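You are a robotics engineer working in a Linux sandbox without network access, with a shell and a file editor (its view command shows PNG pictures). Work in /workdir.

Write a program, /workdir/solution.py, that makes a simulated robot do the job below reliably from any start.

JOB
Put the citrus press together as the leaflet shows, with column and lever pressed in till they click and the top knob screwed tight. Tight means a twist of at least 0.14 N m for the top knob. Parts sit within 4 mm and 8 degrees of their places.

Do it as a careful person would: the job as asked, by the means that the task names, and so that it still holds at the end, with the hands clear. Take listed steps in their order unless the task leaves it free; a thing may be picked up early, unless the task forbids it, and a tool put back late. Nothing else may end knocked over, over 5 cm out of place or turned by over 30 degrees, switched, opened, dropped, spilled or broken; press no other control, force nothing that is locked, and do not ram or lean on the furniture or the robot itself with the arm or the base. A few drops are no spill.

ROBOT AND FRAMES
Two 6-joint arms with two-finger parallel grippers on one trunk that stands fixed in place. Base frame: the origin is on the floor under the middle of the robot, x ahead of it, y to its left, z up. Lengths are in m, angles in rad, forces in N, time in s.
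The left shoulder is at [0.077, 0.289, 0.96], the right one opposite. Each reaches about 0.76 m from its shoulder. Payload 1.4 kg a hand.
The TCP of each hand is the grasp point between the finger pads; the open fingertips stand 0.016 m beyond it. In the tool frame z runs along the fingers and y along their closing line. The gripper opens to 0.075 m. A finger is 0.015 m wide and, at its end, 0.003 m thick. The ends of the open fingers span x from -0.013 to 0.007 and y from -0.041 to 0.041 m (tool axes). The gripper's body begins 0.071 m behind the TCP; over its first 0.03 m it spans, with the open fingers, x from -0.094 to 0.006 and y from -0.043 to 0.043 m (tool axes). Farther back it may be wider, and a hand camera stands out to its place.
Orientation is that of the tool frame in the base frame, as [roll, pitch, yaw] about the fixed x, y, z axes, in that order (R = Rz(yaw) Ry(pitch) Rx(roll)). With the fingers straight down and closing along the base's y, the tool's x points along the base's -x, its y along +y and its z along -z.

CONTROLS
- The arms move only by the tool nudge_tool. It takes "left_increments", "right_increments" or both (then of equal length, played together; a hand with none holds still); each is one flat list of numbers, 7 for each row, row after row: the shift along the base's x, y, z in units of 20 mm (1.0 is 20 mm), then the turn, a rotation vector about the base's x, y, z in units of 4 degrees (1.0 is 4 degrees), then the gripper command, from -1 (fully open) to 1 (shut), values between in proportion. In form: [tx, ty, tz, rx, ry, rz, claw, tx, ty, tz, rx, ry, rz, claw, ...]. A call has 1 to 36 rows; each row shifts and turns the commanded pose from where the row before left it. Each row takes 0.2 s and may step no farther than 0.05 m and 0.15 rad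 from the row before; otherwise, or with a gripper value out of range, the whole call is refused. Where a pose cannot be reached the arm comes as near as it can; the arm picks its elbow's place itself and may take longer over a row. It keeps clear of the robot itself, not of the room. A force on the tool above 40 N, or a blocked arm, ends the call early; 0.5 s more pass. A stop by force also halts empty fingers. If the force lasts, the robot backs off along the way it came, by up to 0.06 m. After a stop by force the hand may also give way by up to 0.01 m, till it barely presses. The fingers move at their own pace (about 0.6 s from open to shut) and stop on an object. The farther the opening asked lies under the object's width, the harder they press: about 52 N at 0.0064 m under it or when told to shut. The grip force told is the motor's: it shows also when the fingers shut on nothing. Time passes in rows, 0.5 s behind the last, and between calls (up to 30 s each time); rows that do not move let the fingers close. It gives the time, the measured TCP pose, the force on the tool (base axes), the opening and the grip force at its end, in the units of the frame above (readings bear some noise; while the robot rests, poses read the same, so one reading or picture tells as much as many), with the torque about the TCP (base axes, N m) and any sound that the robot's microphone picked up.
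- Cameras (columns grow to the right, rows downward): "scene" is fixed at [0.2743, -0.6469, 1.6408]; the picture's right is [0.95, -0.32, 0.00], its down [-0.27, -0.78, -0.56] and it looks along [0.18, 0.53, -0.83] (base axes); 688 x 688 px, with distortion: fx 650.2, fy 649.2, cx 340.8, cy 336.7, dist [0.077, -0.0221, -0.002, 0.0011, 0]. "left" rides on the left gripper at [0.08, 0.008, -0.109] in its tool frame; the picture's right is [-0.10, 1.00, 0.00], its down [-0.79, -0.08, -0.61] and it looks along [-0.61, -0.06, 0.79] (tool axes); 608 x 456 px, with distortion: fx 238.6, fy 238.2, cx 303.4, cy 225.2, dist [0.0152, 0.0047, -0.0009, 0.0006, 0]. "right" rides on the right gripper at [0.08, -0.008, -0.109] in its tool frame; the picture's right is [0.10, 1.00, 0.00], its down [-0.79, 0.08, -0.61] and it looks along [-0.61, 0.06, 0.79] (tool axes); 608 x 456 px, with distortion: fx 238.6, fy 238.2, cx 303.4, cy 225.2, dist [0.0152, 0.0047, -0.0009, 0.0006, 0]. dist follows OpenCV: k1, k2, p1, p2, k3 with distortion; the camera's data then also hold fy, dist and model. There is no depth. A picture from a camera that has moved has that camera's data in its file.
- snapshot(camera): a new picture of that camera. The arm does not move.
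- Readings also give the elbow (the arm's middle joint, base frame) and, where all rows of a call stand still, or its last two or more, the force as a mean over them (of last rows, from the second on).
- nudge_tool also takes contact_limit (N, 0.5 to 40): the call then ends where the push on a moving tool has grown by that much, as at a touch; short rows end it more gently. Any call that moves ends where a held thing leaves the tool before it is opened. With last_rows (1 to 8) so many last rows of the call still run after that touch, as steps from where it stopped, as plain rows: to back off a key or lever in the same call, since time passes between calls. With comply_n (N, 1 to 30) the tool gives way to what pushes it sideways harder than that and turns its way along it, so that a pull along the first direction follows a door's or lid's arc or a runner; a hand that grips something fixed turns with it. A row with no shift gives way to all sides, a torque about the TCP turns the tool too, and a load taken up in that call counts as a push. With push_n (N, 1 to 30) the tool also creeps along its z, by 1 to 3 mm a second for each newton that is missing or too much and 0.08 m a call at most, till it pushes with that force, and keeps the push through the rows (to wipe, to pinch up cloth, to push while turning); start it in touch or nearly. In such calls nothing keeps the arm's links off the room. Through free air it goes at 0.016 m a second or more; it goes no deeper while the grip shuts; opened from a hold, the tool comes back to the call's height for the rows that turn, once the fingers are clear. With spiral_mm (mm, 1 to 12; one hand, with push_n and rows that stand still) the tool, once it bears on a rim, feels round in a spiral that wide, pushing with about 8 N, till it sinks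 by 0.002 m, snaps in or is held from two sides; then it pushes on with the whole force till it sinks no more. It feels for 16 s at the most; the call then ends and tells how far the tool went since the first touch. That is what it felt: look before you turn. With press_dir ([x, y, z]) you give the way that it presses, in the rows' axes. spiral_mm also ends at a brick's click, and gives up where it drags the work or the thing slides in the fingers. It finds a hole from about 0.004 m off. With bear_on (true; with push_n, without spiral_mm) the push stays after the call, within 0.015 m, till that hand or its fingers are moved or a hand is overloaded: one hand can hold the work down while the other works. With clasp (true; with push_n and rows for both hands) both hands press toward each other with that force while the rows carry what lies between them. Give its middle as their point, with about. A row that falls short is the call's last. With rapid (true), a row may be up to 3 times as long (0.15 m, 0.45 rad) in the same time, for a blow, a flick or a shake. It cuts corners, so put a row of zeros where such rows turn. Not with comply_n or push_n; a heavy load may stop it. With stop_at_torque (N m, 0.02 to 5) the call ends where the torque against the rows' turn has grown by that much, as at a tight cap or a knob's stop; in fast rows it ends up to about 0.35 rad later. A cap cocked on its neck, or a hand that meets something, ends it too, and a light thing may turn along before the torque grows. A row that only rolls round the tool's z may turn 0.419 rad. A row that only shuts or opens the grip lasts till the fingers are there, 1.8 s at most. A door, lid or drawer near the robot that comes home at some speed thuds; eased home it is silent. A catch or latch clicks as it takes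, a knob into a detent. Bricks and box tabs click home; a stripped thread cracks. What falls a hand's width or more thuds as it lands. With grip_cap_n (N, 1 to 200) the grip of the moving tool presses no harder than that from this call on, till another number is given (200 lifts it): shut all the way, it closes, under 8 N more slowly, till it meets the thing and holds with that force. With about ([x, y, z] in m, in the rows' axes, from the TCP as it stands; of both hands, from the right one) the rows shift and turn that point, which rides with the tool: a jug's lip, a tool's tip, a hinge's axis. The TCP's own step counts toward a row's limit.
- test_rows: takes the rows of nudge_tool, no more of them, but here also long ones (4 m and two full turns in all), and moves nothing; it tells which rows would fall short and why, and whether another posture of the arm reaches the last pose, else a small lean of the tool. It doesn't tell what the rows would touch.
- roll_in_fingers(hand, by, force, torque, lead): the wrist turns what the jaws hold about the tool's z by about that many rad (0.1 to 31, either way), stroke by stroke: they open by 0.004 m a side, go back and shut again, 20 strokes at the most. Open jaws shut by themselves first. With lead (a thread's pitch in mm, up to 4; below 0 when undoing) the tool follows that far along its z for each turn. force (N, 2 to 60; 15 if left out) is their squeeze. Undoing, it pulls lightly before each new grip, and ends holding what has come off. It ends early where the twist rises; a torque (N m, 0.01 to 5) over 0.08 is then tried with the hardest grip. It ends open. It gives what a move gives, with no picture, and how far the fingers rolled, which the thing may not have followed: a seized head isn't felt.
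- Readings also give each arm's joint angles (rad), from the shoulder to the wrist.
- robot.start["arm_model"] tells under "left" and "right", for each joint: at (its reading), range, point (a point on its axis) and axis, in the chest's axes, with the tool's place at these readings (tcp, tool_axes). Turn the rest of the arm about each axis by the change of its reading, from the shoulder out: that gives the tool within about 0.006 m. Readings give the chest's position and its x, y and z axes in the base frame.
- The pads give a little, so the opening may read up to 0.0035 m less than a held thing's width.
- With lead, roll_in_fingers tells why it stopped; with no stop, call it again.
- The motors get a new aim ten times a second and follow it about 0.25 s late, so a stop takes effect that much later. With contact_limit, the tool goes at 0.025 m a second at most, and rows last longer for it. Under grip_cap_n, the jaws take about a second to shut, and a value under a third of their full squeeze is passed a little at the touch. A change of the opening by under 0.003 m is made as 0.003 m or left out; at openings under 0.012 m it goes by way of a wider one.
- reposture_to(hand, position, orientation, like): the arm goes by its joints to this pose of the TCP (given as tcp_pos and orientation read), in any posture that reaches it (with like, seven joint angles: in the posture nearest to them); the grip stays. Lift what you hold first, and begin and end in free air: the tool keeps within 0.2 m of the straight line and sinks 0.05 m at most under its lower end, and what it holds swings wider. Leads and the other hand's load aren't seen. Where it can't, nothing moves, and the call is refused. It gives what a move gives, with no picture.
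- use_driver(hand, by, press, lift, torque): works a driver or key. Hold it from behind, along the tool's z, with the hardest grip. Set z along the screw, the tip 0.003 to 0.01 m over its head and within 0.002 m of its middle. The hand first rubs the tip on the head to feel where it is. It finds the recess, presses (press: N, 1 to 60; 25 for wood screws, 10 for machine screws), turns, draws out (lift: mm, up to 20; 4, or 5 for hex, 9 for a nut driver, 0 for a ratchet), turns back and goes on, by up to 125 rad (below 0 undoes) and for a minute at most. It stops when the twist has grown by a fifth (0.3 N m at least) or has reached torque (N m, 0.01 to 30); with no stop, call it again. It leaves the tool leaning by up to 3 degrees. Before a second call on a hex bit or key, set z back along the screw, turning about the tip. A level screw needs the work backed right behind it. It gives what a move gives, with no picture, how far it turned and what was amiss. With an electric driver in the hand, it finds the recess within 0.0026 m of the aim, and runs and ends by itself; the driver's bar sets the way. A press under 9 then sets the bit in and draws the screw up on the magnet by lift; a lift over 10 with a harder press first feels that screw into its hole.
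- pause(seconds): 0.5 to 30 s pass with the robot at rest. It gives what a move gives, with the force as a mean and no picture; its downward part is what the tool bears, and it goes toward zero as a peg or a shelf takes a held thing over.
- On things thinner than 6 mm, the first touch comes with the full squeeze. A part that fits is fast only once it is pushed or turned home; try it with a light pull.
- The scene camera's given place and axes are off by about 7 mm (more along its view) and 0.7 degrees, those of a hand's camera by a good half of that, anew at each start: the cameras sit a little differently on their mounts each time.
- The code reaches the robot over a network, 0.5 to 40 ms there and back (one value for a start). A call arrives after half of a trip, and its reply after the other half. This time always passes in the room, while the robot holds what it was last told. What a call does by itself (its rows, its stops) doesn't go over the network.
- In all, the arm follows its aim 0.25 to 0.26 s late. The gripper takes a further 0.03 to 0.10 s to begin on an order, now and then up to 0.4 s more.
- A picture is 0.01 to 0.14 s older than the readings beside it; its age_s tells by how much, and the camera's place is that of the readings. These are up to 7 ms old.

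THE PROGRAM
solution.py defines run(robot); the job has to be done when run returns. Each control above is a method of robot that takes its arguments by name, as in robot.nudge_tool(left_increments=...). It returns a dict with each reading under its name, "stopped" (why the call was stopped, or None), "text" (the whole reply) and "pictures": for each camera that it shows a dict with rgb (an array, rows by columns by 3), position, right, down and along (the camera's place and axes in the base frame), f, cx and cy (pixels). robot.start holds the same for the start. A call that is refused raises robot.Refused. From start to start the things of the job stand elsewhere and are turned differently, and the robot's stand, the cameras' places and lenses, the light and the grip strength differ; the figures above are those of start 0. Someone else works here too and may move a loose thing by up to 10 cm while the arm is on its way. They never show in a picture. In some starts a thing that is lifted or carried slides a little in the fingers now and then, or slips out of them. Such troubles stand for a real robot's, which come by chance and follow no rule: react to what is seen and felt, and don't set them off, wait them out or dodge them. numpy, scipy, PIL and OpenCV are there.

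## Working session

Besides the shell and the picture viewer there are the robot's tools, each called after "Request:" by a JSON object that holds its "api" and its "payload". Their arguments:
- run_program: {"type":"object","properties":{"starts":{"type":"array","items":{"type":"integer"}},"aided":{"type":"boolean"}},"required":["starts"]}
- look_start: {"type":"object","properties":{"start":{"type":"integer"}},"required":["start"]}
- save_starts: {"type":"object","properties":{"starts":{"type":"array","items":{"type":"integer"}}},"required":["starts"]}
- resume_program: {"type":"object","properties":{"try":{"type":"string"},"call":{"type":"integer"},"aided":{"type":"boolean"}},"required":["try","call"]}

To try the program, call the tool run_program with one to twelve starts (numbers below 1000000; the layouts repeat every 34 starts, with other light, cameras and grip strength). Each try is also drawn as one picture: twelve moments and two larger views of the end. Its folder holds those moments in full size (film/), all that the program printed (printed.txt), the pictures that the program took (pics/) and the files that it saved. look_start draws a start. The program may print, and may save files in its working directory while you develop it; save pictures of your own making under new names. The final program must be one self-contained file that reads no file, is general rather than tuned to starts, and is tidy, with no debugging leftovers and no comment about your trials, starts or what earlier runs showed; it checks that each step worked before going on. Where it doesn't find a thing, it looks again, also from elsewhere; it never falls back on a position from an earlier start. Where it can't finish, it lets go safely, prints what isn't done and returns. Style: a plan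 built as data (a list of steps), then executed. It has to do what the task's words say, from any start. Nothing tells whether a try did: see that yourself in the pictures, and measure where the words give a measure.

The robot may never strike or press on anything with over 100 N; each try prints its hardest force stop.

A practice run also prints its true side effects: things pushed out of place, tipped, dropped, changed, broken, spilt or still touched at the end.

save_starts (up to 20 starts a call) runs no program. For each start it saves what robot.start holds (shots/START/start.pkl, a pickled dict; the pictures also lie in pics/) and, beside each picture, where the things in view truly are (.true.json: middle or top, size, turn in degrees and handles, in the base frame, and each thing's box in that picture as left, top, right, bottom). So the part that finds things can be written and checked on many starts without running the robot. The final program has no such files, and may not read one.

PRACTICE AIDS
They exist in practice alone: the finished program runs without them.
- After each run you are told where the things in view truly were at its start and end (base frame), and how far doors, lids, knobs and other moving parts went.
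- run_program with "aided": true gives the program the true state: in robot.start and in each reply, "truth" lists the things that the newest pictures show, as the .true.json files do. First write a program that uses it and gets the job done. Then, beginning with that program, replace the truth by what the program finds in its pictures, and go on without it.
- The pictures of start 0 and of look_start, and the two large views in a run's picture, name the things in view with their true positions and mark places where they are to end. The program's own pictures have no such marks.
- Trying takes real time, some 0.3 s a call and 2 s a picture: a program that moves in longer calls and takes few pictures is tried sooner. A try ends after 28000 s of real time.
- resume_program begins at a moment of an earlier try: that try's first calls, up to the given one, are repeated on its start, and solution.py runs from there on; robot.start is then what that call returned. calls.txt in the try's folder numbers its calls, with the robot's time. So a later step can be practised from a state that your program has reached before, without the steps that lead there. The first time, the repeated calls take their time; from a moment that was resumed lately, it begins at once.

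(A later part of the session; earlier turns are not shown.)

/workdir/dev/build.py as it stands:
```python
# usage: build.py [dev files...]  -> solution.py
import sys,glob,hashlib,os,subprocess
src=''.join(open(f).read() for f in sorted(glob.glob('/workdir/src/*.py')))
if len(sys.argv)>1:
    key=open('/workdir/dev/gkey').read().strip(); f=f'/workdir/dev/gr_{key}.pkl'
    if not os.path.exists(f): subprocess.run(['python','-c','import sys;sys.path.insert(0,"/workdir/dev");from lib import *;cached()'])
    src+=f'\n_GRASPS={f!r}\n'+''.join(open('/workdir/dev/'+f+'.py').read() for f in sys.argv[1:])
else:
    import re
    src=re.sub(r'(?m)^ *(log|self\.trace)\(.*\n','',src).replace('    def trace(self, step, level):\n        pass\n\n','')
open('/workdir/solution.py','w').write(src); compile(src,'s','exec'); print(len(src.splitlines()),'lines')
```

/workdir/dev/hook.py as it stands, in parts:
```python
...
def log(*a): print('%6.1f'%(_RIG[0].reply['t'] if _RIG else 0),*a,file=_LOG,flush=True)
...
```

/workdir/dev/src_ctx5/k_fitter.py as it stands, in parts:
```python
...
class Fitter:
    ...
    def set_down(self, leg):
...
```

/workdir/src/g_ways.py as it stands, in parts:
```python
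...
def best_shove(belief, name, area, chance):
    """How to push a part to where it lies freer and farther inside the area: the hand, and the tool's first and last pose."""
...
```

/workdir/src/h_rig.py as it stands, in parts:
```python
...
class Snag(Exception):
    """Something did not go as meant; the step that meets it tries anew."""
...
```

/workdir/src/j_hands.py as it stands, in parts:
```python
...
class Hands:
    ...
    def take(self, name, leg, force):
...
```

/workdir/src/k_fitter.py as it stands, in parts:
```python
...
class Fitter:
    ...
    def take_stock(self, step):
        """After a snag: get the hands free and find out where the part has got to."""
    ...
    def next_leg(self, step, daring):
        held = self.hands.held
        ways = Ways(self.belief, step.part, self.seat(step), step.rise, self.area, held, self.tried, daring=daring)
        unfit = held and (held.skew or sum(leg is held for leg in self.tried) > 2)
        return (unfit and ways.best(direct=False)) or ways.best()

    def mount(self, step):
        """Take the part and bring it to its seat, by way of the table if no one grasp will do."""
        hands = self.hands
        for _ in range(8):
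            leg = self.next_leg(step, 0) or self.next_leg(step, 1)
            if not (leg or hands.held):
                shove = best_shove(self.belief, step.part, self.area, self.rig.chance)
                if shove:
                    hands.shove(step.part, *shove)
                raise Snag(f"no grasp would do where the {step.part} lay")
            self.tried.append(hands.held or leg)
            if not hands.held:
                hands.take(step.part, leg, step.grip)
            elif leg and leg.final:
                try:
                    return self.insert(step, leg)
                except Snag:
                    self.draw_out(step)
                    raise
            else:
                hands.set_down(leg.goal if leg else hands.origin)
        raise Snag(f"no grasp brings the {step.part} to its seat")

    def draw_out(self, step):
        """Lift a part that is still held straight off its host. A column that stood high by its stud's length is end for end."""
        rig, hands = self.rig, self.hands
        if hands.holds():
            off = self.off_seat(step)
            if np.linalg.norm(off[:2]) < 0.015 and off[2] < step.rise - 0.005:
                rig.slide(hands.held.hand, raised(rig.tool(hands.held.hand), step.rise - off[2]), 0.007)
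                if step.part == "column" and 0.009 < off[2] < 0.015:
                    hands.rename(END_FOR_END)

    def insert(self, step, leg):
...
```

Request:
{"api": "run_program", "payload": {"starts": [49,83]}}

```text
start 49: the program ran to its end; ended at 266 s after 105 calls; force stops 0; side effects: none; picture: runs/047_start49/film.png
truly, at the start (base frame, m): press base middle [0.53, -0.07, 0.762], turned -90.0 degrees; juice cup middle [0.308, 0.001, 0.766], turned -142.0 degrees; square spacer middle [0.377, -0.139, 0.76], turned -77.0 degrees; ring arm middle [0.463, 0.104, 0.753], turned -98.0 degrees; juice funnel middle [0.528, -0.243, 0.761], turned -84.0 degrees; strainer cone middle [0.37, -0.252, 0.76], turned 81.0 degrees; return spring middle [0.359, -0.08, 0.764], turned 81.0 degrees; press head middle [0.523, -0.425, 0.762], turned 4.0 degrees; rubber buffer middle [0.52, 0.227, 0.748], turned 17.0 degrees; square column middle [0.34, 0.192, 0.75], turned 89.0 degrees; top knob middle [0.608, -0.236, 0.752], turned 173.0 degrees; press lever middle [0.753, -0.355, 0.751], turned 159.0 degrees
truly, at the end (base frame, m): press base middle [0.53, -0.07, 0.762], turned -90.0 degrees; juice cup middle [0.308, 0.001, 0.766], turned -142.0 degrees; square spacer middle [0.377, -0.139, 0.76], turned -77.0 degrees; ring arm middle [0.463, 0.104, 0.753], turned -98.0 degrees; juice funnel middle [0.528, -0.243, 0.761], turned -84.0 degrees; strainer cone middle [0.37, -0.252, 0.76], turned 81.0 degrees; return spring middle [0.359, -0.08, 0.764], turned 81.0 degrees; press head middle [0.523, -0.425, 0.762], turned 4.0 degrees; rubber buffer middle [0.52, 0.227, 0.748], turned 17.0 degrees; square column middle [0.34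, 0.192, 0.75], turned 89.0 degrees; top knob middle [0.608, -0.236, 0.752], turned 173.0 degrees; press lever middle [0.675, -0.349, 0.751], turned 179.0 degrees

start 83: the program crashed; ended at 100 s after 38 calls; force stops 0; side effects: none; picture: runs/047_start83/film.png
truly, at the start (base frame, m): press base middle [0.53, -0.07, 0.762], turned -90.0 degrees; juice cup middle [0.308, 0.001, 0.766], turned -142.0 degrees; square spacer middle [0.377, -0.139, 0.76], turned -77.0 degrees; ring arm middle [0.463, 0.104, 0.753], turned -98.0 degrees; juice funnel middle [0.528, -0.243, 0.761], turned -84.0 degrees; strainer cone middle [0.37, -0.252, 0.76], turned 81.0 degrees; return spring middle [0.359, -0.08, 0.764], turned 81.0 degrees; press head middle [0.523, -0.425, 0.762], turned 4.0 degrees; rubber buffer middle [0.52, 0.228, 0.748], turned 17.0 degrees; square column middle [0.34, 0.192, 0.75], turned 89.0 degrees; top knob middle [0.608, -0.236, 0.752], turned 173.0 degrees; press lever middle [0.753, -0.355, 0.751], turned 159.0 degrees
truly, at the end (base frame, m): press base middle [0.53, -0.07, 0.762], turned -90.0 degrees; juice cup middle [0.308, 0.001, 0.766], turned -142.0 degrees; square spacer middle [0.377, -0.139, 0.76], turned -77.0 degrees; ring arm middle [0.463, 0.104, 0.753], turned -98.0 degrees; juice funnel middle [0.528, -0.243, 0.761], turned -84.0 degrees; strainer cone middle [0.37, -0.252, 0.76], turned 81.0 degrees; return spring middle [0.359, -0.08, 0.764], turned 81.0 degrees; press head middle [0.523, -0.425, 0.762], turned 4.0 degrees; rubber buffer middle [0.52, 0.228, 0.748], turned 17.0 degrees; square column middle [0.34, 0.192, 0.75], turned 89.0 degrees; top knob middle [0.608, -0.236, 0.752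], turned 173.0 degrees; press lever middle [0.753, -0.355, 0.751], turned 159.0 degrees; press leaflet middle [0.834, 0.002, 0.873], turned -85.0 degrees
Traceback (most recent call last):
  File "solution.py", line 2782, in run
    f.hands.shove('lever',*s); f.take_stock(step)
    ~~~~~~~~~~~~~^^^^^^^^^^^^
  File "solution.py", line 2100, in shove
    rig.slide(hand, first)
    ~~~~~~~~~^^^^^^^^^^^^^
  File "solution.py", line 1640, in slide
    return self.follow(hand, arm.joints(tools), **options)
           ~~~~~~~~~~~^^^^^^^^^^^^^^^^^^^^^^^^^^^^^^^^^^^^
  File "solution.py", line 1594, in follow
    raise Snag("out of reach")
<run_path>.Snag: out of reach
```

```bash
cd /workdir && W=100 dev/lg 047_start49 'LEG' 40 | grep -v -E "admit|search|settle"; W=100 dev/lg 047_start83 'LEG' 10; tail -2 runs/047_start83/moves.txt
```

```text
 89.7 LEG None [ 795.1 -284.2 747.1 741.7 -415.7 750.5]
 89.7 SHOVE ('right', array([ 791.4, -350. , 749.1]), array([-60., 0., 0.]), array([ 8.3, 2.4, -5. ]))
 100.9 look 38 right lea!:0.61/6.2 lev:0.51/3.1
 123.4 LEG None [ 768.9 -276.8 750.4 722.2 -410.9 751.5]
 123.4 SHOVE ('right', array([ 774.7, -360.7, 750.6]), array([-52., 30., 0.]), array([ 7.5, -3.3, -5.7]))
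 138.6 look 55 right lev:0.55/2.4
 160.3 LEG None [ 751.1 -268.8 750.9 700.9 -401.6 751.5]
 160.3 SHOVE ('right', array([ 755.1, -352. , 750.8]), array([-52., 30., 0.]), array([ 7.6, -0.4, -6.4]))
 175.5 look 72 right lea!:0.63/6.3 lev:0.53/2.5 kno!:0.25/2.1
 209.5 LEG None [ 737.1 -260.1 750.3 694.5 -395.5 752.3]
 209.5 SHOVE ('right', array([ 742.3, -312.5, 750.9]), array([-52., -30., 0.]), array([ 7.7, -0.3, -6.4]))
 223.7 look 90 right lea!:0.59/5.6 lev:0.57/5.2 kno:0.38/2.1
 88.6 LEG None [ 778.7 -277.7 748.6 736.8 -413.3 751.7]
 88.6 SHOVE ('right', array([ 781.3, -345.5, 750.1]), array([-60., 0., 0.]), array([ 7.9, 2.3, -5.7]))
 99.8 look 38 right lea:0.68/5.2 lev:0.67/2.6
36 36 r 1 [ 0.64   0.982  0.689  1.42  -0.515  1.217] dq [ 3.8  2.7 -5.4 -1.3 -4.9  0.5] F [ 0.7 -0.1  0.1 -0.1 -0.   0. ] op 0.0 
37 37 r 28 [-0.086  1.388  0.684  0.226  0.282 -1.802] dq [-0.7  7.8 -2.4 -3.2  3.9 -1.9] F [-2.7  0.7  0.6 -0.   0.  -0. ] op 0.0 
```

```bash
cd /workdir && grep -E " best .* skew -?[1-9]" runs/0*/log.txt | tr -s ' ' | cut -c1-150 | head -20; echo; grep -hE " best " runs/04[1-6]*/log.txt | awk '{for(i=1;i<=NF;i++) if($i=="cost" && $(i+1)>4.5) print}' | tr -s ' ' | cut -c1-120 | head -20
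```

```text
runs/035_start1/log.txt: 90.8 best buffer right skew -36 cost 7.1 final False w 34 at [ 0. -8.5 22.5] pick (63, 40) place (9, 40) [ 553. -348.1] cpu 6
runs/035_start1/log.txt: 923.3 best lever right skew -36 cost 7.8 final False w 22 at [-0. 8. 87.5] pick (79, 50) place (52, 50) [427. 257.9] cpu 4.9 
runs/035_start21/log.txt: 98.8 best lever right skew 12 cost 6.9 final False w 22 at [-0. 8. 74.] pick (-76, 50) place (-32, 50) [ 363.9 -327.8] cpu 6
runs/035_start28/log.txt: 189.6 best lever right skew 48 cost 8.9 final False w 10 at [-0. 10. 44.] pick (-86, 35) place (59, 35) [ 339.2 -165.8] cpu 
runs/035_start7/log.txt: 91.5 best lever right skew 24 cost 7.1 final False w 22 at [ 0. -10. 76.2] pick (-90, 40) place (16, 40) [310.8 47.5] cpu 7.6
runs/045_start65/log.txt: 96.3 best lever right skew -24 cost 7.6 final False w 22 at [-0. 12. 83.] pick (-109, -24) place (-18, -25) [ 281.5 -227.6] 
runs/046_start63/log.txt: 148.3 best lever right skew -36 cost 8.8 final False w 10 at [ 0. -8. 62.] pick (64, 50) place (62, 50) [ 637.9 -282.2] cpu 

 87.0 best lever right skew 0 cost 5.1 final False w 22 at [ 0. -12. 114.5] pick (-115, 1) place (-22, 0) [ 398.9 -372.9
 91.1 best lever right skew 0 cost 5.3 final False w 22 at [ -0. 12. 114.5] pick (-102, 0) place (-1, 0) [ 370.1 -251.7]
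 96.3 best lever right skew -24 cost 7.6 final False w 22 at [-0. 12. 83.] pick (-109, -24) place (-18, -25) [ 281.5 -22
 87.8 best lever right skew 0 cost 5.0 final False w 22 at [-0. 12. 80.8] pick (-99, 1) place (-13, 0) [330.2 35.6] cpu 
 969.9 best buffer left skew 0 cost 5.5 final False w 34 at [-0. 5.5 26.5] pick (17, 5) place (-47, 5) [347.1 -58.4] cpu
 108.2 best buffer left skew 0 cost 6.5 final False w 34 at [-0. 19.5 20.5] pick (-37, 45) place (-163, -45) [393.9 3.7]
 148.3 best lever right skew -36 cost 8.8 final False w 10 at [ 0. -8. 62.] pick (64, 50) place (62, 50) [ 637.9 -282.2]
 707.6 best head right skew 0 cost 4.6 final True w 16 at [ 0. -49. 36.] pick (38, 60) place (-19, 60) [651.6 -69. ] cpu
 734.3 best head right skew 0 cost 5.1 final True w 16 at [ 0. -49. 36.] pick (38, 60) place (-19, 60) [651.6 -69. ] cpu
 759.6 best head right skew 0 cost 5.7 final True w 16 at [ 0. -49. 36.] pick (38, 60) place (-19, 60) [651.6 -69.1] cpu
```

```bash
cd /workdir && python - <<'E'
def sub(f,a,b):
    s=open(f).read(); assert s.count(a)==1,(f,a,s.count(a)); open(f,'w').write(s.replace(a,b))
F='src/k_fitter.py'
s=open(F).read()
a=s.index('    def mount(self, step):'); b=s.index('    def draw_out(')
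s=s[:a]+'''    def mount(self, step):
        """Take the part and bring it to its seat: by way of the table if no one grasp will do, and after a shove if none will."""
        hands = self.hands
        for _ in range(10):
            leg = self.next_leg(step, 0)
            if not leg and (hands.held or not self.tried or self.rig.chance.random() < 0.5):
                leg = self.next_leg(step, 1)
            if not (leg or hands.held):
                self.shove(step)
                continue
            self.tried.append(hands.held or leg)
            if not hands.held:
                hands.take(step.part, leg, step.grip)
            elif not (leg and leg.final):
                hands.set_down(leg.goal if leg else hands.origin)
            else:
                try:
                    return self.insert(step, leg)
                except Snag:
                    self.draw_out(step)
                    raise
        raise Snag(f"no grasp brings the {step.part} to its seat")

    def shove(self, step):
        stroke = best_shove(self.belief, step.part, self.area, self.rig.chance)
        log('SHOVE',stroke and stroke[0])
        if stroke is None:
            raise Snag(f"no way to get at the {step.part}")
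        self.hands.shove(step.part, *stroke)
        self.take_stock(step)

'''+s[b:]
open(F,'w').write(s)
E
echo "column,cup,spacer,ring arm,funnel,strainer,spring,head,buffer,knob,lever" > dev/dropwhich; python dev/build.py hook drop
```

```text
2799 lines
```

Request:
{"api": "run_program", "payload": {"starts": [1001,1002,1003,1004,1005,1006,1007,1008]}}

```text
start 1001: the program ran to its end; ended at 1656 s after 858 calls; force stops 1, the hardest at 41 N; side effects: none; picture: runs/048_start1001/film.png
truly, at the start (base frame, m): press base middle [0.53, -0.07, 0.762], turned -90.0 degrees; juice cup middle [0.308, 0.001, 0.766], turned -142.0 degrees; square spacer middle [0.377, -0.139, 0.76], turned -77.0 degrees; ring arm middle [0.463, 0.104, 0.753], turned -98.0 degrees; juice funnel middle [0.528, -0.243, 0.761], turned -84.0 degrees; strainer cone middle [0.37, -0.252, 0.76], turned 81.0 degrees; return spring middle [0.359, -0.08, 0.764], turned 81.0 degrees; press head middle [0.523, -0.425, 0.762], turned 4.0 degrees; rubber buffer middle [0.52, 0.227, 0.748], turned 17.0 degrees; square column middle [0.34, 0.192, 0.75], turned 89.0 degrees; top knob middle [0.608, -0.236, 0.752], turned 173.0 degrees; press lever middle [0.753, -0.355, 0.751], turned 159.0 degrees
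truly, at the end (base frame, m): press base middle [0.53, -0.07, 0.762], turned -90.0 degrees; juice cup middle [0.506, -0.07, 0.784], turned -140.0 degrees; square spacer middle [0.585, -0.07, 0.805], turned -90.0 degrees; ring arm middle [0.534, -0.07, 0.837], turned -90.0 degrees; juice funnel middle [0.506, -0.07, 0.837], turned -78.0 degrees; strainer cone middle [0.504, -0.069, 0.866], turned 68.0 degrees; return spring middle [0.585, -0.07, 0.877], turned 62.0 degrees; press head middle [0.539, -0.078, 0.922], turned -90.0 degrees; rubber buffer middle [0.585, -0.07, 0.954], turned -90.0 degrees; square column middle [0.585, -0.07, 0.866], turned 0.0 degrees; top knob middle [0.585, -0.07, 0.974], turned 166.0 degrees; press lever middle [0.584, -0.109, 0.983], turned -11.0 degrees
lever: out of reach
lever: out of reach
lever: out of reach
lever: out of reach
lever: the lever is not where it was
lever: the lever is not where it was

start 1002: the program ran to its end; ended at 969 s after 542 calls; force stops 0; side effects: none; picture: runs/048_start1002/film.png
truly, at the start (base frame, m): press base middle [0.482, -0.096, 0.762], turned 73.0 degrees; juice cup middle [0.412, 0.051, 0.766], turned 165.0 degrees; square spacer middle [0.575, 0.267, 0.76], turned -85.0 degrees; ring arm middle [0.387, 0.22, 0.753], turned -176.0 degrees; juice funnel middle [0.281, -0.262, 0.761], turned -15.0 degrees; strainer cone middle [0.301, -0.373, 0.76], turned -7.0 degrees; return spring middle [0.507, 0.065, 0.764], turned 140.0 degrees; press head middle [0.433, -0.393, 0.762], turned 155.0 degrees; rubber buffer middle [0.497, 0.224, 0.748], turned -90.0 degrees; square column middle [0.281, 0.21, 0.75], turned 74.0 degrees; top knob middle [0.317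, -0.154, 0.752], turned 100.0 degrees; press lever middle [0.62, -0.293, 0.751], turned 167.0 degrees
truly, at the end (base frame, m): press base middle [0.482, -0.096, 0.762], turned 73.0 degrees; juice cup middle [0.506, -0.103, 0.784], turned 131.0 degrees; square spacer middle [0.429, -0.08, 0.805], turned -17.0 degrees; ring arm middle [0.478, -0.096, 0.837], turned 73.0 degrees; juice funnel middle [0.504, -0.105, 0.837], turned 6.0 degrees; strainer cone middle [0.505, -0.106, 0.866], turned 37.0 degrees; return spring middle [0.43, -0.081, 0.876], turned 155.0 degrees; press head middle [0.476, -0.087, 0.922], turned 72.0 degrees; rubber buffer middle [0.43, -0.08, 0.953], turned -108.0 degrees; square column middle [0.429, -0.08, 0.866], turned -17.0 degrees; top knob middle [0.43, -0.08, 0.974], turned 111.0 degrees; press lever middle [0.443, -0.043, 0.983], turned 10.0 degrees

start 1003: the program ran to its end; ended at 1011 s after 567 calls; force stops 0; side effects: none; picture: runs/048_start1003/film.png
truly, at the start (base frame, m): press base middle [0.367, -0.203, 0.762], turned 27.0 degrees; juice cup middle [0.449, -0.372, 0.766], turned -67.0 degrees; square spacer middle [0.204, -0.215, 0.76], turned -161.0 degrees; ring arm middle [0.337, 0.127, 0.753], turned -167.0 degrees; juice funnel middle [0.333, -0.408, 0.761], turned -159.0 degrees; strainer cone middle [0.215, -0.45, 0.76], turned 13.0 degrees; return spring middle [0.457, 0.01, 0.764], turned -97.0 degrees; press head middle [0.359, -0.58, 0.762], turned 90.0 degrees; rubber buffer middle [0.34, -0.011, 0.748], turned -96.0 degrees; square column middle [0.213, 0.068, 0.75], turned 77.0 degrees; top knob middle [0.528, -0.196, 0.752], turned 104.0 degrees; press lever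 middle [0.471, -0.496, 0.751], turned 169.0 degrees
truly, at the end (base frame, m): press base middle [0.367, -0.203, 0.762], turned 27.0 degrees; juice cup middle [0.379, -0.226, 0.784], turned -47.0 degrees; square spacer middle [0.342, -0.155, 0.805], turned -63.0 degrees; ring arm middle [0.365, -0.2, 0.837], turned 27.0 degrees; juice funnel middle [0.377, -0.225, 0.837], turned -141.0 degrees; strainer cone middle [0.377, -0.225, 0.866], turned -19.0 degrees; return spring middle [0.342, -0.155, 0.876], turned -127.0 degrees; press head middle [0.37, -0.193, 0.922], turned 27.0 degrees; rubber buffer middle [0.342, -0.155, 0.953], turned -63.0 degrees; square column middle [0.342, -0.155, 0.866], turned -63.0 degrees; top knob middle [0.342, -0.155, 0.974], turned 86.0 degrees; press lever middle [0.377, -0.138, 0.983], turned -10.0 degrees
cup: the cup slipped out of the fingers

start 1004: the program ran to its end; ended at 910 s after 522 calls; force stops 0; side effects: none; picture: runs/048_start1004/film.png
truly, at the start (base frame, m): press base middle [0.359, -0.059, 0.762], turned 94.0 degrees; juice cup middle [0.542, 0.034, 0.766], turned -165.0 degrees; square spacer middle [0.501, -0.046, 0.76], turned -51.0 degrees; ring arm middle [0.455, 0.196, 0.753], turned 40.0 degrees; juice funnel middle [0.494, -0.211, 0.761], turned 57.0 degrees; strainer cone middle [0.284, -0.408, 0.76], turned 21.0 degrees; return spring middle [0.672, 0.156, 0.764], turned 106.0 degrees; press head middle [0.44, -0.438, 0.762], turned -61.0 degrees; rubber buffer middle [0.596, -0.059, 0.748], turned -129.0 degrees; square column middle [0.294, 0.165, 0.75], turned 78.0 degrees; top knob middle [0.385, 0.075, 0.752], turned -144.0 degrees; press lever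 middle [0.576, -0.37, 0.751], turned 162.0 degrees
truly, at the end (base frame, m): press base middle [0.359, -0.059, 0.762], turned 94.0 degrees; juice cup middle [0.383, -0.056, 0.784], turned 138.0 degrees; square spacer middle [0.304, -0.063, 0.805], turned 4.0 degrees; ring arm middle [0.355, -0.059, 0.837], turned 94.0 degrees; juice funnel middle [0.383, -0.057, 0.837], turned 94.0 degrees; strainer cone middle [0.383, -0.056, 0.866], turned 40.0 degrees; return spring middle [0.303, -0.062, 0.876], turned 24.0 degrees; press head middle [0.35, -0.051, 0.922], turned 94.0 degrees; rubber buffer middle [0.304, -0.062, 0.953], turned -176.0 degrees; square column middle [0.304, -0.062, 0.866], turned -86.0 degrees; top knob middle [0.304, -0.062, 0.974], turned 178.0 degrees; press lever middle [0.302, -0.024, 0.983], turned 16.0 degrees

start 1005: the program ran to its end; ended at 1021 s after 564 calls; force stops 0; side effects: none; picture: runs/048_start1005/film.png
truly, at the start (base frame, m): press base middle [0.346, -0.137, 0.762], turned -91.0 degrees; juice cup middle [0.516, -0.209, 0.766], turned 11.0 degrees; square spacer middle [0.517, 0.216, 0.76], turned -57.0 degrees; ring arm middle [0.407, 0.114, 0.753], turned 86.0 degrees; juice funnel middle [0.214, -0.313, 0.761], turned -88.0 degrees; strainer cone middle [0.213, -0.415, 0.76], turned -10.0 degrees; return spring middle [0.474, 0.015, 0.764], turned -11.0 degrees; press head middle [0.367, -0.401, 0.762], turned -6.0 degrees; rubber buffer middle [0.493, -0.074, 0.748], turned -66.0 degrees; square column middle [0.222, 0.11, 0.75], turned 95.0 degrees; top knob middle [0.377, 0.009, 0.752], turned 57.0 degrees; press lever middle [0.459, -0.417, 0.751], turned -168.0 degrees
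truly, at the end (base frame, m): press base middle [0.346, -0.136, 0.762], turned -90.0 degrees; juice cup middle [0.32, -0.137, 0.784], turned 37.0 degrees; square spacer middle [0.401, -0.137, 0.805], turned -91.0 degrees; ring arm middle [0.35, -0.136, 0.837], turned -91.0 degrees; juice funnel middle [0.322, -0.136, 0.837], turned -70.0 degrees; strainer cone middle [0.322, -0.136, 0.866], turned 154.0 degrees; return spring middle [0.401, -0.137, 0.876], turned -75.0 degrees; press head middle [0.354, -0.143, 0.922], turned -91.0 degrees; rubber buffer middle [0.401, -0.137, 0.954], turned 179.0 degrees; square column middle [0.401, -0.137, 0.866], turned -91.0 degrees; top knob middle [0.401, -0.137, 0.974], turned 45.0 degrees; press lever middle [0.399, -0.175, 0.983], turned 41.0 degrees; mint bottle middle [0.44, 0.655, 0.81], turned -55.0 degrees

start 1006: the program ran to its end; ended at 1064 s after 587 calls; force stops 0; side effects: none; picture: runs/048_start1006/film.png
truly, at the start (base frame, m): press base middle [0.425, -0.227, 0.762], turned -90.0 degrees; juice cup middle [0.353, -0.363, 0.766], turned 22.0 degrees; square spacer middle [0.406, -0.125, 0.76], turned 78.0 degrees; ring arm middle [0.54, 0.145, 0.753], turned 99.0 degrees; juice funnel middle [0.248, -0.275, 0.761], turned -10.0 degrees; strainer cone middle [0.264, -0.542, 0.76], turned 176.0 degrees; return spring middle [0.554, -0.11, 0.764], turned 12.0 degrees; press head middle [0.413, -0.596, 0.762], turned 24.0 degrees; rubber buffer middle [0.571, -0.2, 0.748], turned -53.0 degrees; square column middle [0.25, -0.047, 0.75], turned 100.0 degrees; top knob middle [0.353, -0.01, 0.752], turned 178.0 degrees; press lever middle [0.525, -0.404, 0.751], turned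 -166.0 degrees
truly, at the end (base frame, m): press base middle [0.425, -0.227, 0.762], turned -89.0 degrees; juice cup middle [0.4, -0.226, 0.784], turned 55.0 degrees; square spacer middle [0.48, -0.226, 0.805], turned 91.0 degrees; ring arm middle [0.429, -0.227, 0.838], turned -89.0 degrees; juice funnel middle [0.399, -0.228, 0.837], turned 71.0 degrees; strainer cone middle [0.399, -0.228, 0.866], turned -108.0 degrees; return spring middle [0.481, -0.226, 0.876], turned 16.0 degrees; press head middle [0.433, -0.234, 0.922], turned -89.0 degrees; rubber buffer middle [0.48, -0.226, 0.953], turned 1.0 degrees; square column middle [0.48, -0.226, 0.866], turned -89.0 degrees; top knob middle [0.48, -0.226, 0.974], turned 136.0 degrees; press lever middle [0.479, -0.264, 0.983], turned 37.0 degrees
funnel: stopped in row 5 (left hand): the held thing left the tool; the commanded pose is now the measured one

start 1007: the program ran to its end; ended at 600 s after 293 calls; force stops 0; side effects: none; picture: runs/048_start1007/film.png
truly, at the start (base frame, m): press base middle [0.528, -0.254, 0.762], turned -76.0 degrees; juice cup middle [0.733, -0.537, 0.766], turned -31.0 degrees; square spacer middle [0.706, -0.242, 0.76], turned 149.0 degrees; ring arm middle [0.521, 0.086, 0.753], turned -138.0 degrees; juice funnel middle [0.363, -0.438, 0.761], turned 69.0 degrees; strainer cone middle [0.364, -0.575, 0.76], turned 77.0 degrees; return spring middle [0.43, -0.094, 0.764], turned 57.0 degrees; press head middle [0.504, -0.499, 0.762], turned 81.0 degrees; rubber buffer middle [0.668, 0.089, 0.748], turned -57.0 degrees; square column middle [0.392, 0.073, 0.75], turned 94.0 degrees; top knob middle [0.701, -0.352, 0.752], turned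 -169.0 degrees; press lever middle [0.627, -0.533, 0.751], turned -167.0 degrees
truly, at the end (base frame, m): press base middle [0.528, -0.253, 0.762], turned -76.0 degrees; juice cup middle [0.747, -0.543, 0.766], turned -33.0 degrees; square spacer middle [0.646, -0.041, 0.76], turned -156.0 degrees; ring arm middle [0.521, 0.086, 0.753], turned -138.0 degrees; juice funnel middle [0.363, -0.438, 0.761], turned 69.0 degrees; strainer cone middle [0.364, -0.575, 0.76], turned 77.0 degrees; return spring middle [0.43, -0.094, 0.764], turned 57.0 degrees; press head middle [0.504, -0.499, 0.762], turned 81.0 degrees; rubber buffer middle [0.67, 0.09, 0.748], turned -57.0 degrees; square column middle [0.581, -0.24, 0.866], turned -77.0 degrees; top knob middle [0.701, -0.35, 0.752], turned -169.0 degrees; press lever middle [0.43, -0.367, 0.751], turned -122.0 degrees
cup: out of reach
cup: the fingers do not get round the cup
cup: the cup is not where it was
cup: out of reach
cup: the cup is not where it was
cup: no way to get at the cup
cup: no way to get at the cup
cup: no way to get at the cup
Stopped: the cup gives too much trouble. Not mounted: cup, spacer, ring arm, funnel, strainer, spring, head, buffer, knob, lever.

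start 1008: the program ran to its end; ended at 944 s after 511 calls; force stops 0; side effects: none; picture: runs/048_start1008/film.png
truly, at the start (base frame, m): press base middle [0.43, -0.07, 0.762], turned -90.0 degrees; juice cup middle [0.365, -0.219, 0.766], turned -90.0 degrees; square spacer middle [0.238, 0.096, 0.76], turned -121.0 degrees; ring arm middle [0.506, 0.166, 0.753], turned -3.0 degrees; juice funnel middle [0.26, -0.116, 0.761], turned 106.0 degrees; strainer cone middle [0.312, -0.323, 0.76], turned -145.0 degrees; return spring middle [0.544, -0.213, 0.764], turned 116.0 degrees; press head middle [0.417, -0.454, 0.762], turned 78.0 degrees; rubber buffer middle [0.379, 0.101, 0.748], turned -26.0 degrees; square column middle [0.294, 0.127, 0.75], turned 86.0 degrees; top knob middle [0.47, -0.182, 0.752], turned -50.0 degrees; press lever middle [0.478, -0.299, 0.751], turned -175.0 degrees
truly, at the end (base frame, m): press base middle [0.43, -0.07, 0.762], turned -90.0 degrees; juice cup middle [0.405, -0.069, 0.784], turned -75.0 degrees; square spacer middle [0.485, -0.071, 0.805], turned 178.0 degrees; ring arm middle [0.434, -0.07, 0.837], turned -91.0 degrees; juice funnel middle [0.405, -0.068, 0.837], turned 147.0 degrees; strainer cone middle [0.406, -0.068, 0.866], turned -84.0 degrees; return spring middle [0.486, -0.07, 0.876], turned 104.0 degrees; press head middle [0.438, -0.078, 0.922], turned -91.0 degrees; rubber buffer middle [0.485, -0.071, 0.954], turned -91.0 degrees; square column middle [0.485, -0.071, 0.866], turned -1.0 degrees; top knob middle [0.485, -0.071, 0.974], turned -61.0 degrees; press lever middle [0.483, -0.11, 0.983], turned 18.0 degrees
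```

```bash
cd /workdir && dev/sm 048 | cut -c1-150; W=110 dev/lg 048_start1007 'CHECKPOINT survey' 12; W=110 dev/lg 048_start1007 '===== cup' 70
```

```text
== 048_start1001 1655.6 END cpu 328 wall 2395 calls 858 MB 437
1054.0 SNAG out of reach
1092.3 REPLY 602 {'stopped': 'stopped in row 1 (right hand): the arm was blocked; the commanded pose is now the measured one'}
1094.2 REPLY 604 {'stopped': 'stopped in row 2 (right hand): the arm was blocked; the commanded pose is now the measured one'}
1096.4 REPLY 606 {'stopped': 'stopped in row 1 (right hand): the arm was blocked; the commanded pose is now the measured one'}
1102.6 REPLY 609 {'stopped': 'stopped in row 9 (right hand): the force on the tool passed its limit at 41 N (the readings are from
1130.7 SNAG out of reach
1197.0 SNAG out of reach
1264.7 SNAG out of reach
1352.3 REPLY 715 {'stopped': 'stopped in row 1 (right hand): the arm was blocked; the commanded pose is now the measured one'}
1434.8 SNAG the lever is not where it was
1497.1 SNAG the lever is not where it was
== 048_start1002  968.8 END cpu 137 wall 1588 calls 542 MB 489
== 048_start1003 1010.9 END cpu 138 wall 1604 calls 567 MB 469
 189.1 REPLY 97 {'stopped': 'stopped in row 5 (right hand): the held thing left the tool; the commanded pose is now the measured o
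 192.3 SNAG the cup slipped out of the fingers
== 048_start1004  909.7 END cpu 124 wall 1538 calls 522 MB 506
 871.2 REPLY 499 {'stopped': 'stopped in row 5 (right hand): the arm was blocked; the commanded pose is now the measured one', 'ri
== 048_start1005 1021.3 END cpu 145 wall 1651 calls 564 MB 495
 100.0 doubted spring
 941.2 REPLY 510 {'stopped': 'stopped in row 5 (right hand): the held thing left the tool; the commanded pose is now the measured 
== 048_start1006 1063.8 END cpu 144 wall 1631 calls 587 MB 493
 349.8 REPLY 215 {'stopped': 'stopped in row 5 (left hand): the held thing left the tool; the commanded pose is now the measured o
 352.9 SNAG stopped in row 5 (left hand): the held thing left the tool; the commanded pose is now the measured one
== 048_start1007  599.9 END cpu 214 wall 835 calls 293 MB 425
 305.3 SNAG out of reach
 335.3 SNAG the fingers do not get round the cup
 407.9 SNAG the cup is not where it was
 440.5 SNAG out of reach
 470.8 SNAG the cup is not where it was
 526.2 SNAG no way to get at the cup
 558.9 SNAG no way to get at the cup
 582.5 SNAG no way to get at the cup
 582.5 STOPPED the cup gives too much trouble
== 048_start1008  944.5 END cpu 122 wall 1493 calls 511 MB 499
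 98.6 CHECKPOINT survey base 37
 98.6 look 38 scene lea:0.63/3.0 bas:0.75/0.3 hea:0.60/0.3 fun:0.76/0.4 str:0.84/0.5 cup:0.63/0.5 col:0.59/0.3
 100.2 CHECKPOINT draw_near base 39
 100.2 by_table spacer right cost 3.6 calls 0
 100.2 best spacer right skew 0 cost 3.6 final False w 30 at [ 0. -17.5 40. ] pick (-30, 55) place (24, 55) [646.5 -42.5] calls 0
 112.6 look 42 right lea:0.76/2.0 kno:0.59/3.0 cup:0.73/1.6 spa:0.81/0.9 bas:0.52/0.4
 115.0 settle True [ 0.6 -1.7 -0.4 -0. 0. -0.3] bias [ 1.2 5.2 -9.9 5.2 -0.1 0.1] calls 1
 115.0 look 45 right lea:0.82/1.2 bas:0.54/2.5 spa:0.73/2.0 cup:0.59/1.5 kno:0.61/1.2
 116.7 settle True [ 0.6 0.1 0.5 -0.1 -0.1 0. ] bias [ 1.2 5.2 -9.9 5.2 -0.1 0.1] calls 0
 119.6 look 49 right lea:0.81/1.4 kno:0.61/0.9 cup:0.69/3.9 spa:0.93/0.2
 119.6 take spacer opening 29.2 inhand [-0. 1. 0.7 0.3 0.1 0. ] F [ 1.8 1.3 -0.5] dz 7.9 calls 10
 119.6 by_table spacer right cost 2.9 calls 0
 289.3 ===== cup
 289.3 look 159 scene lea:0.75/1.3 bas:0.72/0.3 hea:0.44/1.7 cup:0.54/1.3 str:0.68/2.2 fun:0.70/1.4 lev:0.78/0
 289.3 best cup right skew 0 cost 2.2 final True w 56 at [-0. 10. 52.] pick (-34, 65) place (-1, 65) [ 505.3 -258.6] calls 0
 302.0 look 163 right lea:0.74/3.1 cup:0.74/1.3
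 305.3 settle True [-0.9 0.1 0.2 -0.2 -0. -0.3] bias [ 2.8 -4.8 -4.9 -1.8 -6.8 -0.2] calls 3
 305.3 look 168 right lea:0.79/0.9 cup:0.53/4.3
 305.3 SNAG out of reach
 319.6 admit cup [ 735.7 -536.1 766. ] up [0. 0. 1.] calls 0
 319.6 search done calls 0
 319.6 look 178 scene lea:0.81/1.9 hea:0.51/0.5 bas:0.80/0.3 str:0.85/0.5 fun:0.74/0.4 cup:0.61/0.5 rin:0.78/0
 319.6 best cup right skew 0 cost 2.3 final True w 56 at [ 0. -10. 52.] pick (-33, 65) place (-1, 65) [ 505.3 -258.7] calls 0
 329.7 look 181 right lea:0.79/1.2 cup:0.73/2.0
 331.8 settle True [-1.2 0.3 -3.3 0.3 0.6 -0.1] bias [ -0.3 10.6 -11.8 8.4 1.9 1.4] calls 1
 331.8 look 184 right lea:0.79/0.6 cup:0.56/3.0
 335.3 settle False [ -7. 2.1 -19.9 0.8 2.8 0.1] bias [ 0.9 30.7 -40. 35.8 -0.3 -0.1] calls 3
 335.3 SNAG the fingers do not get round the cup
 348.7 admit cup [ 738.5 -536.6 766. ] up [0. 0. 1.] calls 0
 348.7 search done calls 0
 348.7 look 198 scene lea:0.72/2.2 hea:0.58/0.3 bas:0.74/0.2 str:0.86/0.2 fun:0.76/0.3 cup:0.62/0.6 lev:0.78/0
 348.7 SHOVE right
 368.8 look 201 right cup:0.59/3.0
 370.5 settle True [-1.4 -0.1 0.4 -0. 0.2 -0.1] bias [0. 0. 0. 0. 0. 0.] calls 0
 390.2 admit cup [ 755.5 -498.5 766. ] up [0. 0. 1.] calls 0
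 390.2 search done calls 0
 390.2 best cup right skew 0 cost 2.9 final True w 56 at [ 0. -10. 52.] pick (-18, 65) place (-1, 65) [ 505.4 -258.8] calls 0
 405.8 look 216 right lea:0.52/4.0 cup:0.64/5.0
 407.9 settle True [-1.7 -0.2 -1.9 0.2 0.3 -0. ] bias [ -1.8 6.4 -13.2 8.2 0.6 -1. ] calls 1
 407.9 look 219 right lea:0.76/1.1 cup!:0.17/1.9
 407.9 SNAG the cup is not where it was
 422.1 admit cup [ 755.5 -498.6 766. ] up [0. 0. 1.] calls 0
 422.1 search done calls 0
 422.1 look 229 scene lea:0.76/0.8 bas:0.74/0.3 hea:0.58/0.2 str:0.87/0.1 fun:0.74/0.2 cup:0.63/0.8 lev:0.78/0
 422.1 best cup right skew 0 cost 3.0 final True w 56 at [-0. 10. 52.] pick (-17, 65) place (-1, 65) [ 505.4 -258.8] calls 0
 438.3 look 232 right lea!:0.60/5.6 cup!:0.13/1.2
 438.3 look 233 right lea:0.82/0.9 cup!:0.55/6.2
 440.5 settle True [-0.8 0.7 3.5 -0.2 -0.3 -0.1] bias [0. 0. 0. 0. 0. 0.] calls 0
 440.5 look 235 right lea:0.80/1.5 cup:0.59/2.1
 440.5 SNAG out of reach
 453.7 admit cup [ 755.4 -498.5 766. ] up [0. 0. 1.] calls 0
 453.7 search done calls 0
 453.7 look 244 scene lea:0.82/0.9 bas:0.73/0.2 hea:0.59/0.2 str:0.87/0.1 fun:0.76/0.2 cup:0.65/0.5 lev:0.78/0
 453.7 best cup right skew 0 cost 3.5 final True w 56 at [ 0. -10. 52.] pick (-16, 65) place (-1, 65) [ 505.4 -258.8] calls 0
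 470.8 look 247 right lea:0.53/1.8 cup!:0.03/0.8
 470.8 SNAG the cup is not where it was
 484.4 admit cup [ 755.3 -498.7 766. ] up [0. 0. 1.] calls 0
 484.4 search done calls 0
 484.4 look 256 scene lea:0.81/0.5 bas:0.71/0.2 str:0.87/0.1 fun:0.73/0.2 cup:0.64/0.3 rin:0.79/0.1 col:0.56/0
 484.4 SHOVE right
 503.0 look 259 right lea:0.80/1.7 cup:0.57/1.6
 506.9 settle False [-2.5 -0.3 -4.5 -0.1 0.3 0.2] bias [-0.7 -1.4 7.7 -1.8 -0.4 -2.9] calls 3
 526.2 admit cup [ 749.7 -541.9 766. ] up [0. 0. 1.] calls 0
 526.2 search done calls 0
 526.2 SHOVE None
 526.2 SNAG no way to get at the cup
 558.9 admit cup [ 749.5 -542.1 766. ] up [0. 0. 1.] calls 0
 558.9 search done calls 0
 558.9 look 283 scene lea:0.80/0.4 hea:0.57/0.2 bas:0.74/0.1 str:0.88/0.1 fun:0.77/0.1 cup:0.63/0.4 lev:0.78/0
 558.9 SHOVE None
 558.9 SNAG no way to get at the cup
 582.5 admit cup [ 749.8 -541.8 766. ] up [0. 0. 1.] calls 0
 582.5 search done calls 0
 582.5 look 292 scene lea:0.81/0.3 hea:0.59/0.1 bas:0.73/0.1 str:0.88/0.1 fun:0.77/0.1 cup:0.64/0.4 lev:0.78/0
 582.5 SHOVE None
 582.5 SNAG no way to get at the cup
 582.5 STOPPED the cup gives too much trouble
 599.9 END wall 835 calls 293 MB 425
```

```bash
cd /workdir && awk '$1>=160 && $1<=188' runs/048_start1007/moves.txt | tr -s ' ' | cut -c1-190; echo; awk '$1>=596 && $1<=612' runs/048_start1001/moves.txt | tr -s ' ' | cut -c1-200;  W=100 dev/lg 048_start1001 '===== lever' 70 | grep -v -E "search done|scene"
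```

```text
160 160 l 29 [ 0.348 -0.458 1.905 1.375 -0.004 -0.006] dq [ 4. -6.8 7.6 4.4 2.4 0.3] F [ 0.8 -0.8 1.8 0. -0.1 -0.1] op 33.5 
161 161 r 1 [-0.273 1.05 0.935 0.724 0.973 -0.991] dq [ 0.3 1.9 2.1 -0.8 -0.9 -3. ] F [ 1.1 0.3 0.7 0. -0. -0. ] op 74.2 
162 162 r 20 [-0.275 1.368 0.574 0.153 -0.29 0.136] dq [ 0.3 14.2 -37.5 19.2 -1.5 3.7] F [-2.6 1.2 -0.1 0. 0. 0. ] op 74.2 
164 164 r 2 [-0.275 1.538 0.325 0.258 -0.282 0.133] dq [ 3. -33.7 60.1 -45. -0.2 -4.1] F [-2. -0.1 0.1 0. 0. -0. ] op 74.2 
165 165 r 1 [-0.271 1.435 0.468 0.14 -0.286 0.134] dq [ 2.6 30.5 -28.4 29.4 -0.6 -5.9] F [ 5.1 -1.8 -1.1 -0. -0. 0.1] op 74.2 
166 166 r 1 [-0.277 1.515 0.417 0.211 -0.275 0.129] dq [ 4.7 -13.9 -9.7 -5.2 -6.7 -2.7] F [-3.3 1.6 0.6 0.1 0.1 -0.1] op 74.2 
167 167 r 1 [-0.272 1.464 0.459 0.169 -0.29 0.131] dq [ 4. 13.1 -54.7 21.1 -5.4 -0.4] F [-4. 1.1 -0.6 -0.1 -0. 0. ] op 74.2 
171 171 r 4 [-0.257 1.109 0.966 -0.024 -0.3 0.136] dq [ 5.4 16. -28.9 48. -8. 6.8] F [-3.3 0.5 -1.4 -0. -0.1 0. ] op 74.2 
172 172 r 22 [-0.345 -0.456 1.903 1.396 -0.001 0.007] dq [ -7.1 0.6 -0.8 7.5 5. -10.3] F [ 0.8 0.1 0.6 -0. -0.1 -0. ] op 74.2 
174 174 r 17 [-0.331 0.745 1.101 0.668 -0.009 -0.008] dq [ 1.7 3.4 3. -14.9 0.4 2.1] F [-3.6 2.2 -0.4 0. 0. -0. ] op 74.2 
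176 176 r 7 [-0.52 0.989 0.625 0.983 0.379 -0.508] dq [ -6.1 0.2 24.6 -11.2 8.5 -6.3] F [ 2.4 -1.2 1.7 0. 0. -0. ] op 74.2 
179 179 r 1 [-0.521 0.99 0.624 0.985 0.379 -0.507] dq [ -5.8 -1. 25.6 -13.5 8.5 -6.8] F [ 2.6 -1.5 1.4 -0. -0. -0. ] op 74.2 
180 180 r 11 [-0.275 1.343 0.591 0.145 -0.276 0.123] dq [ 2.2 32.6 -39.4 13.9 -8.5 6. ] F [-2.3 0.6 0. 0. 0.1 0. ] op 74.2 
182 182 r 3 [-0.279 1.427 0.52 0.126 -0.254 0.111] dq [ -3.1 26.1 -25.7 19.7 8.3 -0.7] F [ 0.8 -0.1 0.4 0. 0.1 -0. ] op 74.2 
183 183 r 1 [-0.279 1.454 0.487 0.157 -0.251 0.117] dq [-3. 7.8 -2.6 -2.6 7.9 -0.2] F [ 1.6 -0.9 0.4 -0. 0. 0. ] op 74.2 
185 185 r 2 [-0.28 1.526 0.43 0.145 -0.271 0.124] dq [ -0.9 22.9 -21.2 -8. -3.5 5.2] F [-0.6 1.2 0.6 0. 0.1 0. ] op 74.2 
186 186 r 1 [-0.277 1.548 0.405 0.134 -0.276 0.126] dq [-1.5 4.1 1.3 -4.5 1.5 3.4] F [ 7.4 -3.2 -1.7 0. 0.1 0.1] op 74.2 
187 187 r 1 [-0.282 1.485 0.51 0.062 -0.264 0.126] dq [ 0. 49.6 -90.4 66.8 0.1 -0.3] F [-4.1 0.4 0.6 -0. -0.1 -0. ] op 74.2 
188 188 r 1 [-0.279 1.566 0.396 0.176 -0.271 0.124] dq [ 2. 2.3 -14.4 -5. -5.6 -1.7] F [-1.2 1.2 1.2 0. 0.1 -0. ] op 74.2 

598 598 r 1 [ 0.11 0.976 0.67 1.014 -0.398 0.486] dq [ 3.1 3.9 -7. 3.4 -6.2 9.6] F [3.9 0.8 1.2 0. 0. 0. ] op 0.0 
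599 599 r 26 [-0.083 1.373 0.778 0.07 0.291 -1.764] dq [ -4. 8.1 -4.7 3.7 7.5 -11.3] F [-0.9 1. 0.5 0. -0. 0. ] op 0.0 
601 601 r 5 [-0.093 1.685 0.377 0.188 0.298 -1.775] dq [ -0.7 -18.5 13.3 -11.6 4.2 -4. ] F [ 7.6 0.3 -4. 0.1 0.1 -0.1] op 0.0 
602 603 r 1 [-0.088 1.797 0.339 0.288 0.295 -1.777] dq [ -2.5 -154.1 65.5 -128.1 6.6 -1.8] F [-0.3 0. -1.1 0. 0.1 0.1] op 0.0 stopped in row 1 (right hand): the arm was blocked; the comm
604 605 r 1 [-0.093 1.665 0.339 0.19 0.303 -1.779] dq [ -2.1 -33.9 35.9 -37.2 0.5 6.3] F [ 5.6 -0.2 -4.8 0. 0.1 -0. ] op 0.0 stopped in row 2 (right hand): the arm was blocked; the comm
606 607 r 1 [-0.087 1.689 0.3 0.185 0.292 -1.77 ] dq [ -0.8 -47.6 62.1 -28.6 -0.7 -1.3] F [-2.8 -0.2 1.1 0.1 0. 0.1] op 0.0 stopped in row 1 (right hand): the arm was blocked; the comm
608 608 r 18 [-0.1 1.166 1.229 -0.493 0.313 -1.797] dq [ -2.6 110.8 -10. 220.1 -2.5 13.5] F [-25.8 1.9 19.8 0.4 0.6 0.1] op 0.0 
609 610 r 7 [-0.107 1.088 1.368 -0.405 0.33 -1.815] dq [ 4.4 64. -101.8 223.4 -28.2 39. ] F [-7.5 0.3 0.5 -0. -0.1 0. ] op 0.0 stopped in row 9 (right hand): the force on the tool passed 
1037.1 ===== lever
1037.1 SHOVE right
1054.0 look 588 right lea:0.83/2.0 lev:0.64/2.1
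1054.0 SNAG out of reach
1067.7 admit lever [ 759.7 -345.9 750.9] up [1. 0. 0.] calls 0
1067.7 SHOVE right
1090.4 look 600 right lea!:0.67/6.5 lev:0.61/2.1
1092.3 REPLY 602 {'stopped': 'stopped in row 1 (right hand): the arm was blocked; the commanded pose is now the measured one'}
1094.2 REPLY 604 {'stopped': 'stopped in row 2 (right hand): the arm was blocked; the commanded pose is now the measured one'}
1096.4 REPLY 606 {'stopped': 'stopped in row 1 (right hand): the arm was blocked; the commanded pose is now the measured one'}
1098.5 settle False [ 8.6 1.1 19.1 -0.2 -2.9 -0.2] bias [0. 0. 0. 0. 0. 0.] calls 6
1102.6 REPLY 609 {'stopped': 'stopped in row 9 (right hand): the force on the tool passed its limit at 41 N (the readings are from after the stop); the commanded pose is 
1118.6 admit lever [ 757.8 -347.4 750.9] up [1. 0. 0.] calls 0
1118.6 best lever right skew 0 cost 2.4 final True w 22 at [ -0. 12. 116.8] pick (-112, -5) place (22, 81) [ 581.2 -104.7] calls 0
1130.7 look 621 right lev:0.71/3.6
1130.7 SNAG out of reach
1144.0 admit lever [ 761.3 -346.5 750.9] up [1. 0. 0.] calls 0
1144.0 SHOVE right
1160.9 look 633 right lea!:0.59/6.5 lev:0.62/1.1
1165.2 settle False [ -2.7 0.8 -10. 0.2 0.9 0. ] bias [ -1.5 4.6 -22.1 -1.5 2.4 -1.9] calls 3
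1184.0 admit lever [ 760.5 -346.5 750.9] up [1. 0. 0.] calls 0
1184.0 SHOVE right
1197.0 look 650 right lea:0.85/0.8 lev:0.62/3.3
1197.0 SNAG out of reach
1245.6 admit lever [ 761.1 -348.8 750.9] up [1. 0. 0.] calls 0
1245.6 SHOVE right
1264.7 look 681 right lev:0.65/2.6
1264.7 SNAG out of reach
1322.0 admit lever [ 760.8 -346.2 750.9] up [1. 0. 0.] calls 0
1322.0 SHOVE right
1350.3 look 713 right lea:0.86/0.9 lev:0.61/2.1
1352.3 REPLY 715 {'stopped': 'stopped in row 1 (right hand): the arm was blocked; the commanded pose is now the measured one'}
1356.2 settle False [-0.3 0.3 3.4 -0.3 -0.4 0.1] bias [ -0.1 5.8 -14.8 13.3 0.6 -0.7] calls 4
1374.5 admit lever [ 744.6 -341.3 750.9] up [1. 0. 0.] calls 0
1374.5 SHOVE right
1393.9 look 731 right lea:0.73/4.1 lev!:0.57/5.8
1397.2 settle True [ 1.4 0.4 1.1 0.1 -0.5 -0.2] bias [-0.1 6.7 -3.4 -3. -0.4 1.3] calls 2
1415.4 admit lever [ 718.8 -339.2 750.9] up [1. 0. 0.] calls 0
1415.4 by_table lever right cost 9.9 calls 0
1415.4 best lever right skew -48 cost 9.9 final False w 22 at [ -0. 8. 123.5] pick (76, 54) place (68, 55) [341.3 133.5] calls 0
1434.8 look 747 right lea!:0.10/0.4 lev!:0.04/1.0
1434.8 look 748 right lea!:0.09/0.3 lev!:0.10/1.4
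1434.8 SNAG the lever is not where it was
1448.7 admit lever [ 717.5 -339.5 750.9] up [1. 0. 0.] calls 0
1448.7 SHOVE right
1465.3 look 760 right lea:0.74/5.1 lev:0.53/5.2
1468.5 settle True [ 0.1 1. 0.2 -0.2 -0.2 0.2] bias [ 0.9 -2.8 17.3 -7.8 -0.7 -2. ] calls 2
1485.0 admit lever [ 696.5 -323.9 750.9] up [1. 0. 0.] calls 0
1485.0 by_table lever right cost 8.6 calls 0
1485.0 best lever right skew -48 cost 8.6 final False w 22 at [ 0. -8. 87.5] pick (81, 50) place (68, 50) [341.3 133.5] calls 0
1497.1 look 776 right lea!:0.12/1.4 bas!:0.02/0.7 hea!:0.11/0.9 rin!:0.13/1.1 col!:0.24/0.1 lev!:0.1
1497.1 look 777 right lea!:0.12/2.7 bas!:0.27/0.4 hea!:0.31/1.2 rin!:0.27/1.4 col!:0.10/0.8 lev!:0.2
1497.1 SNAG the lever is not where it was
1527.7 admit lever [ 696. -324. 750.9] up [1. 0. 0.] calls 0
```

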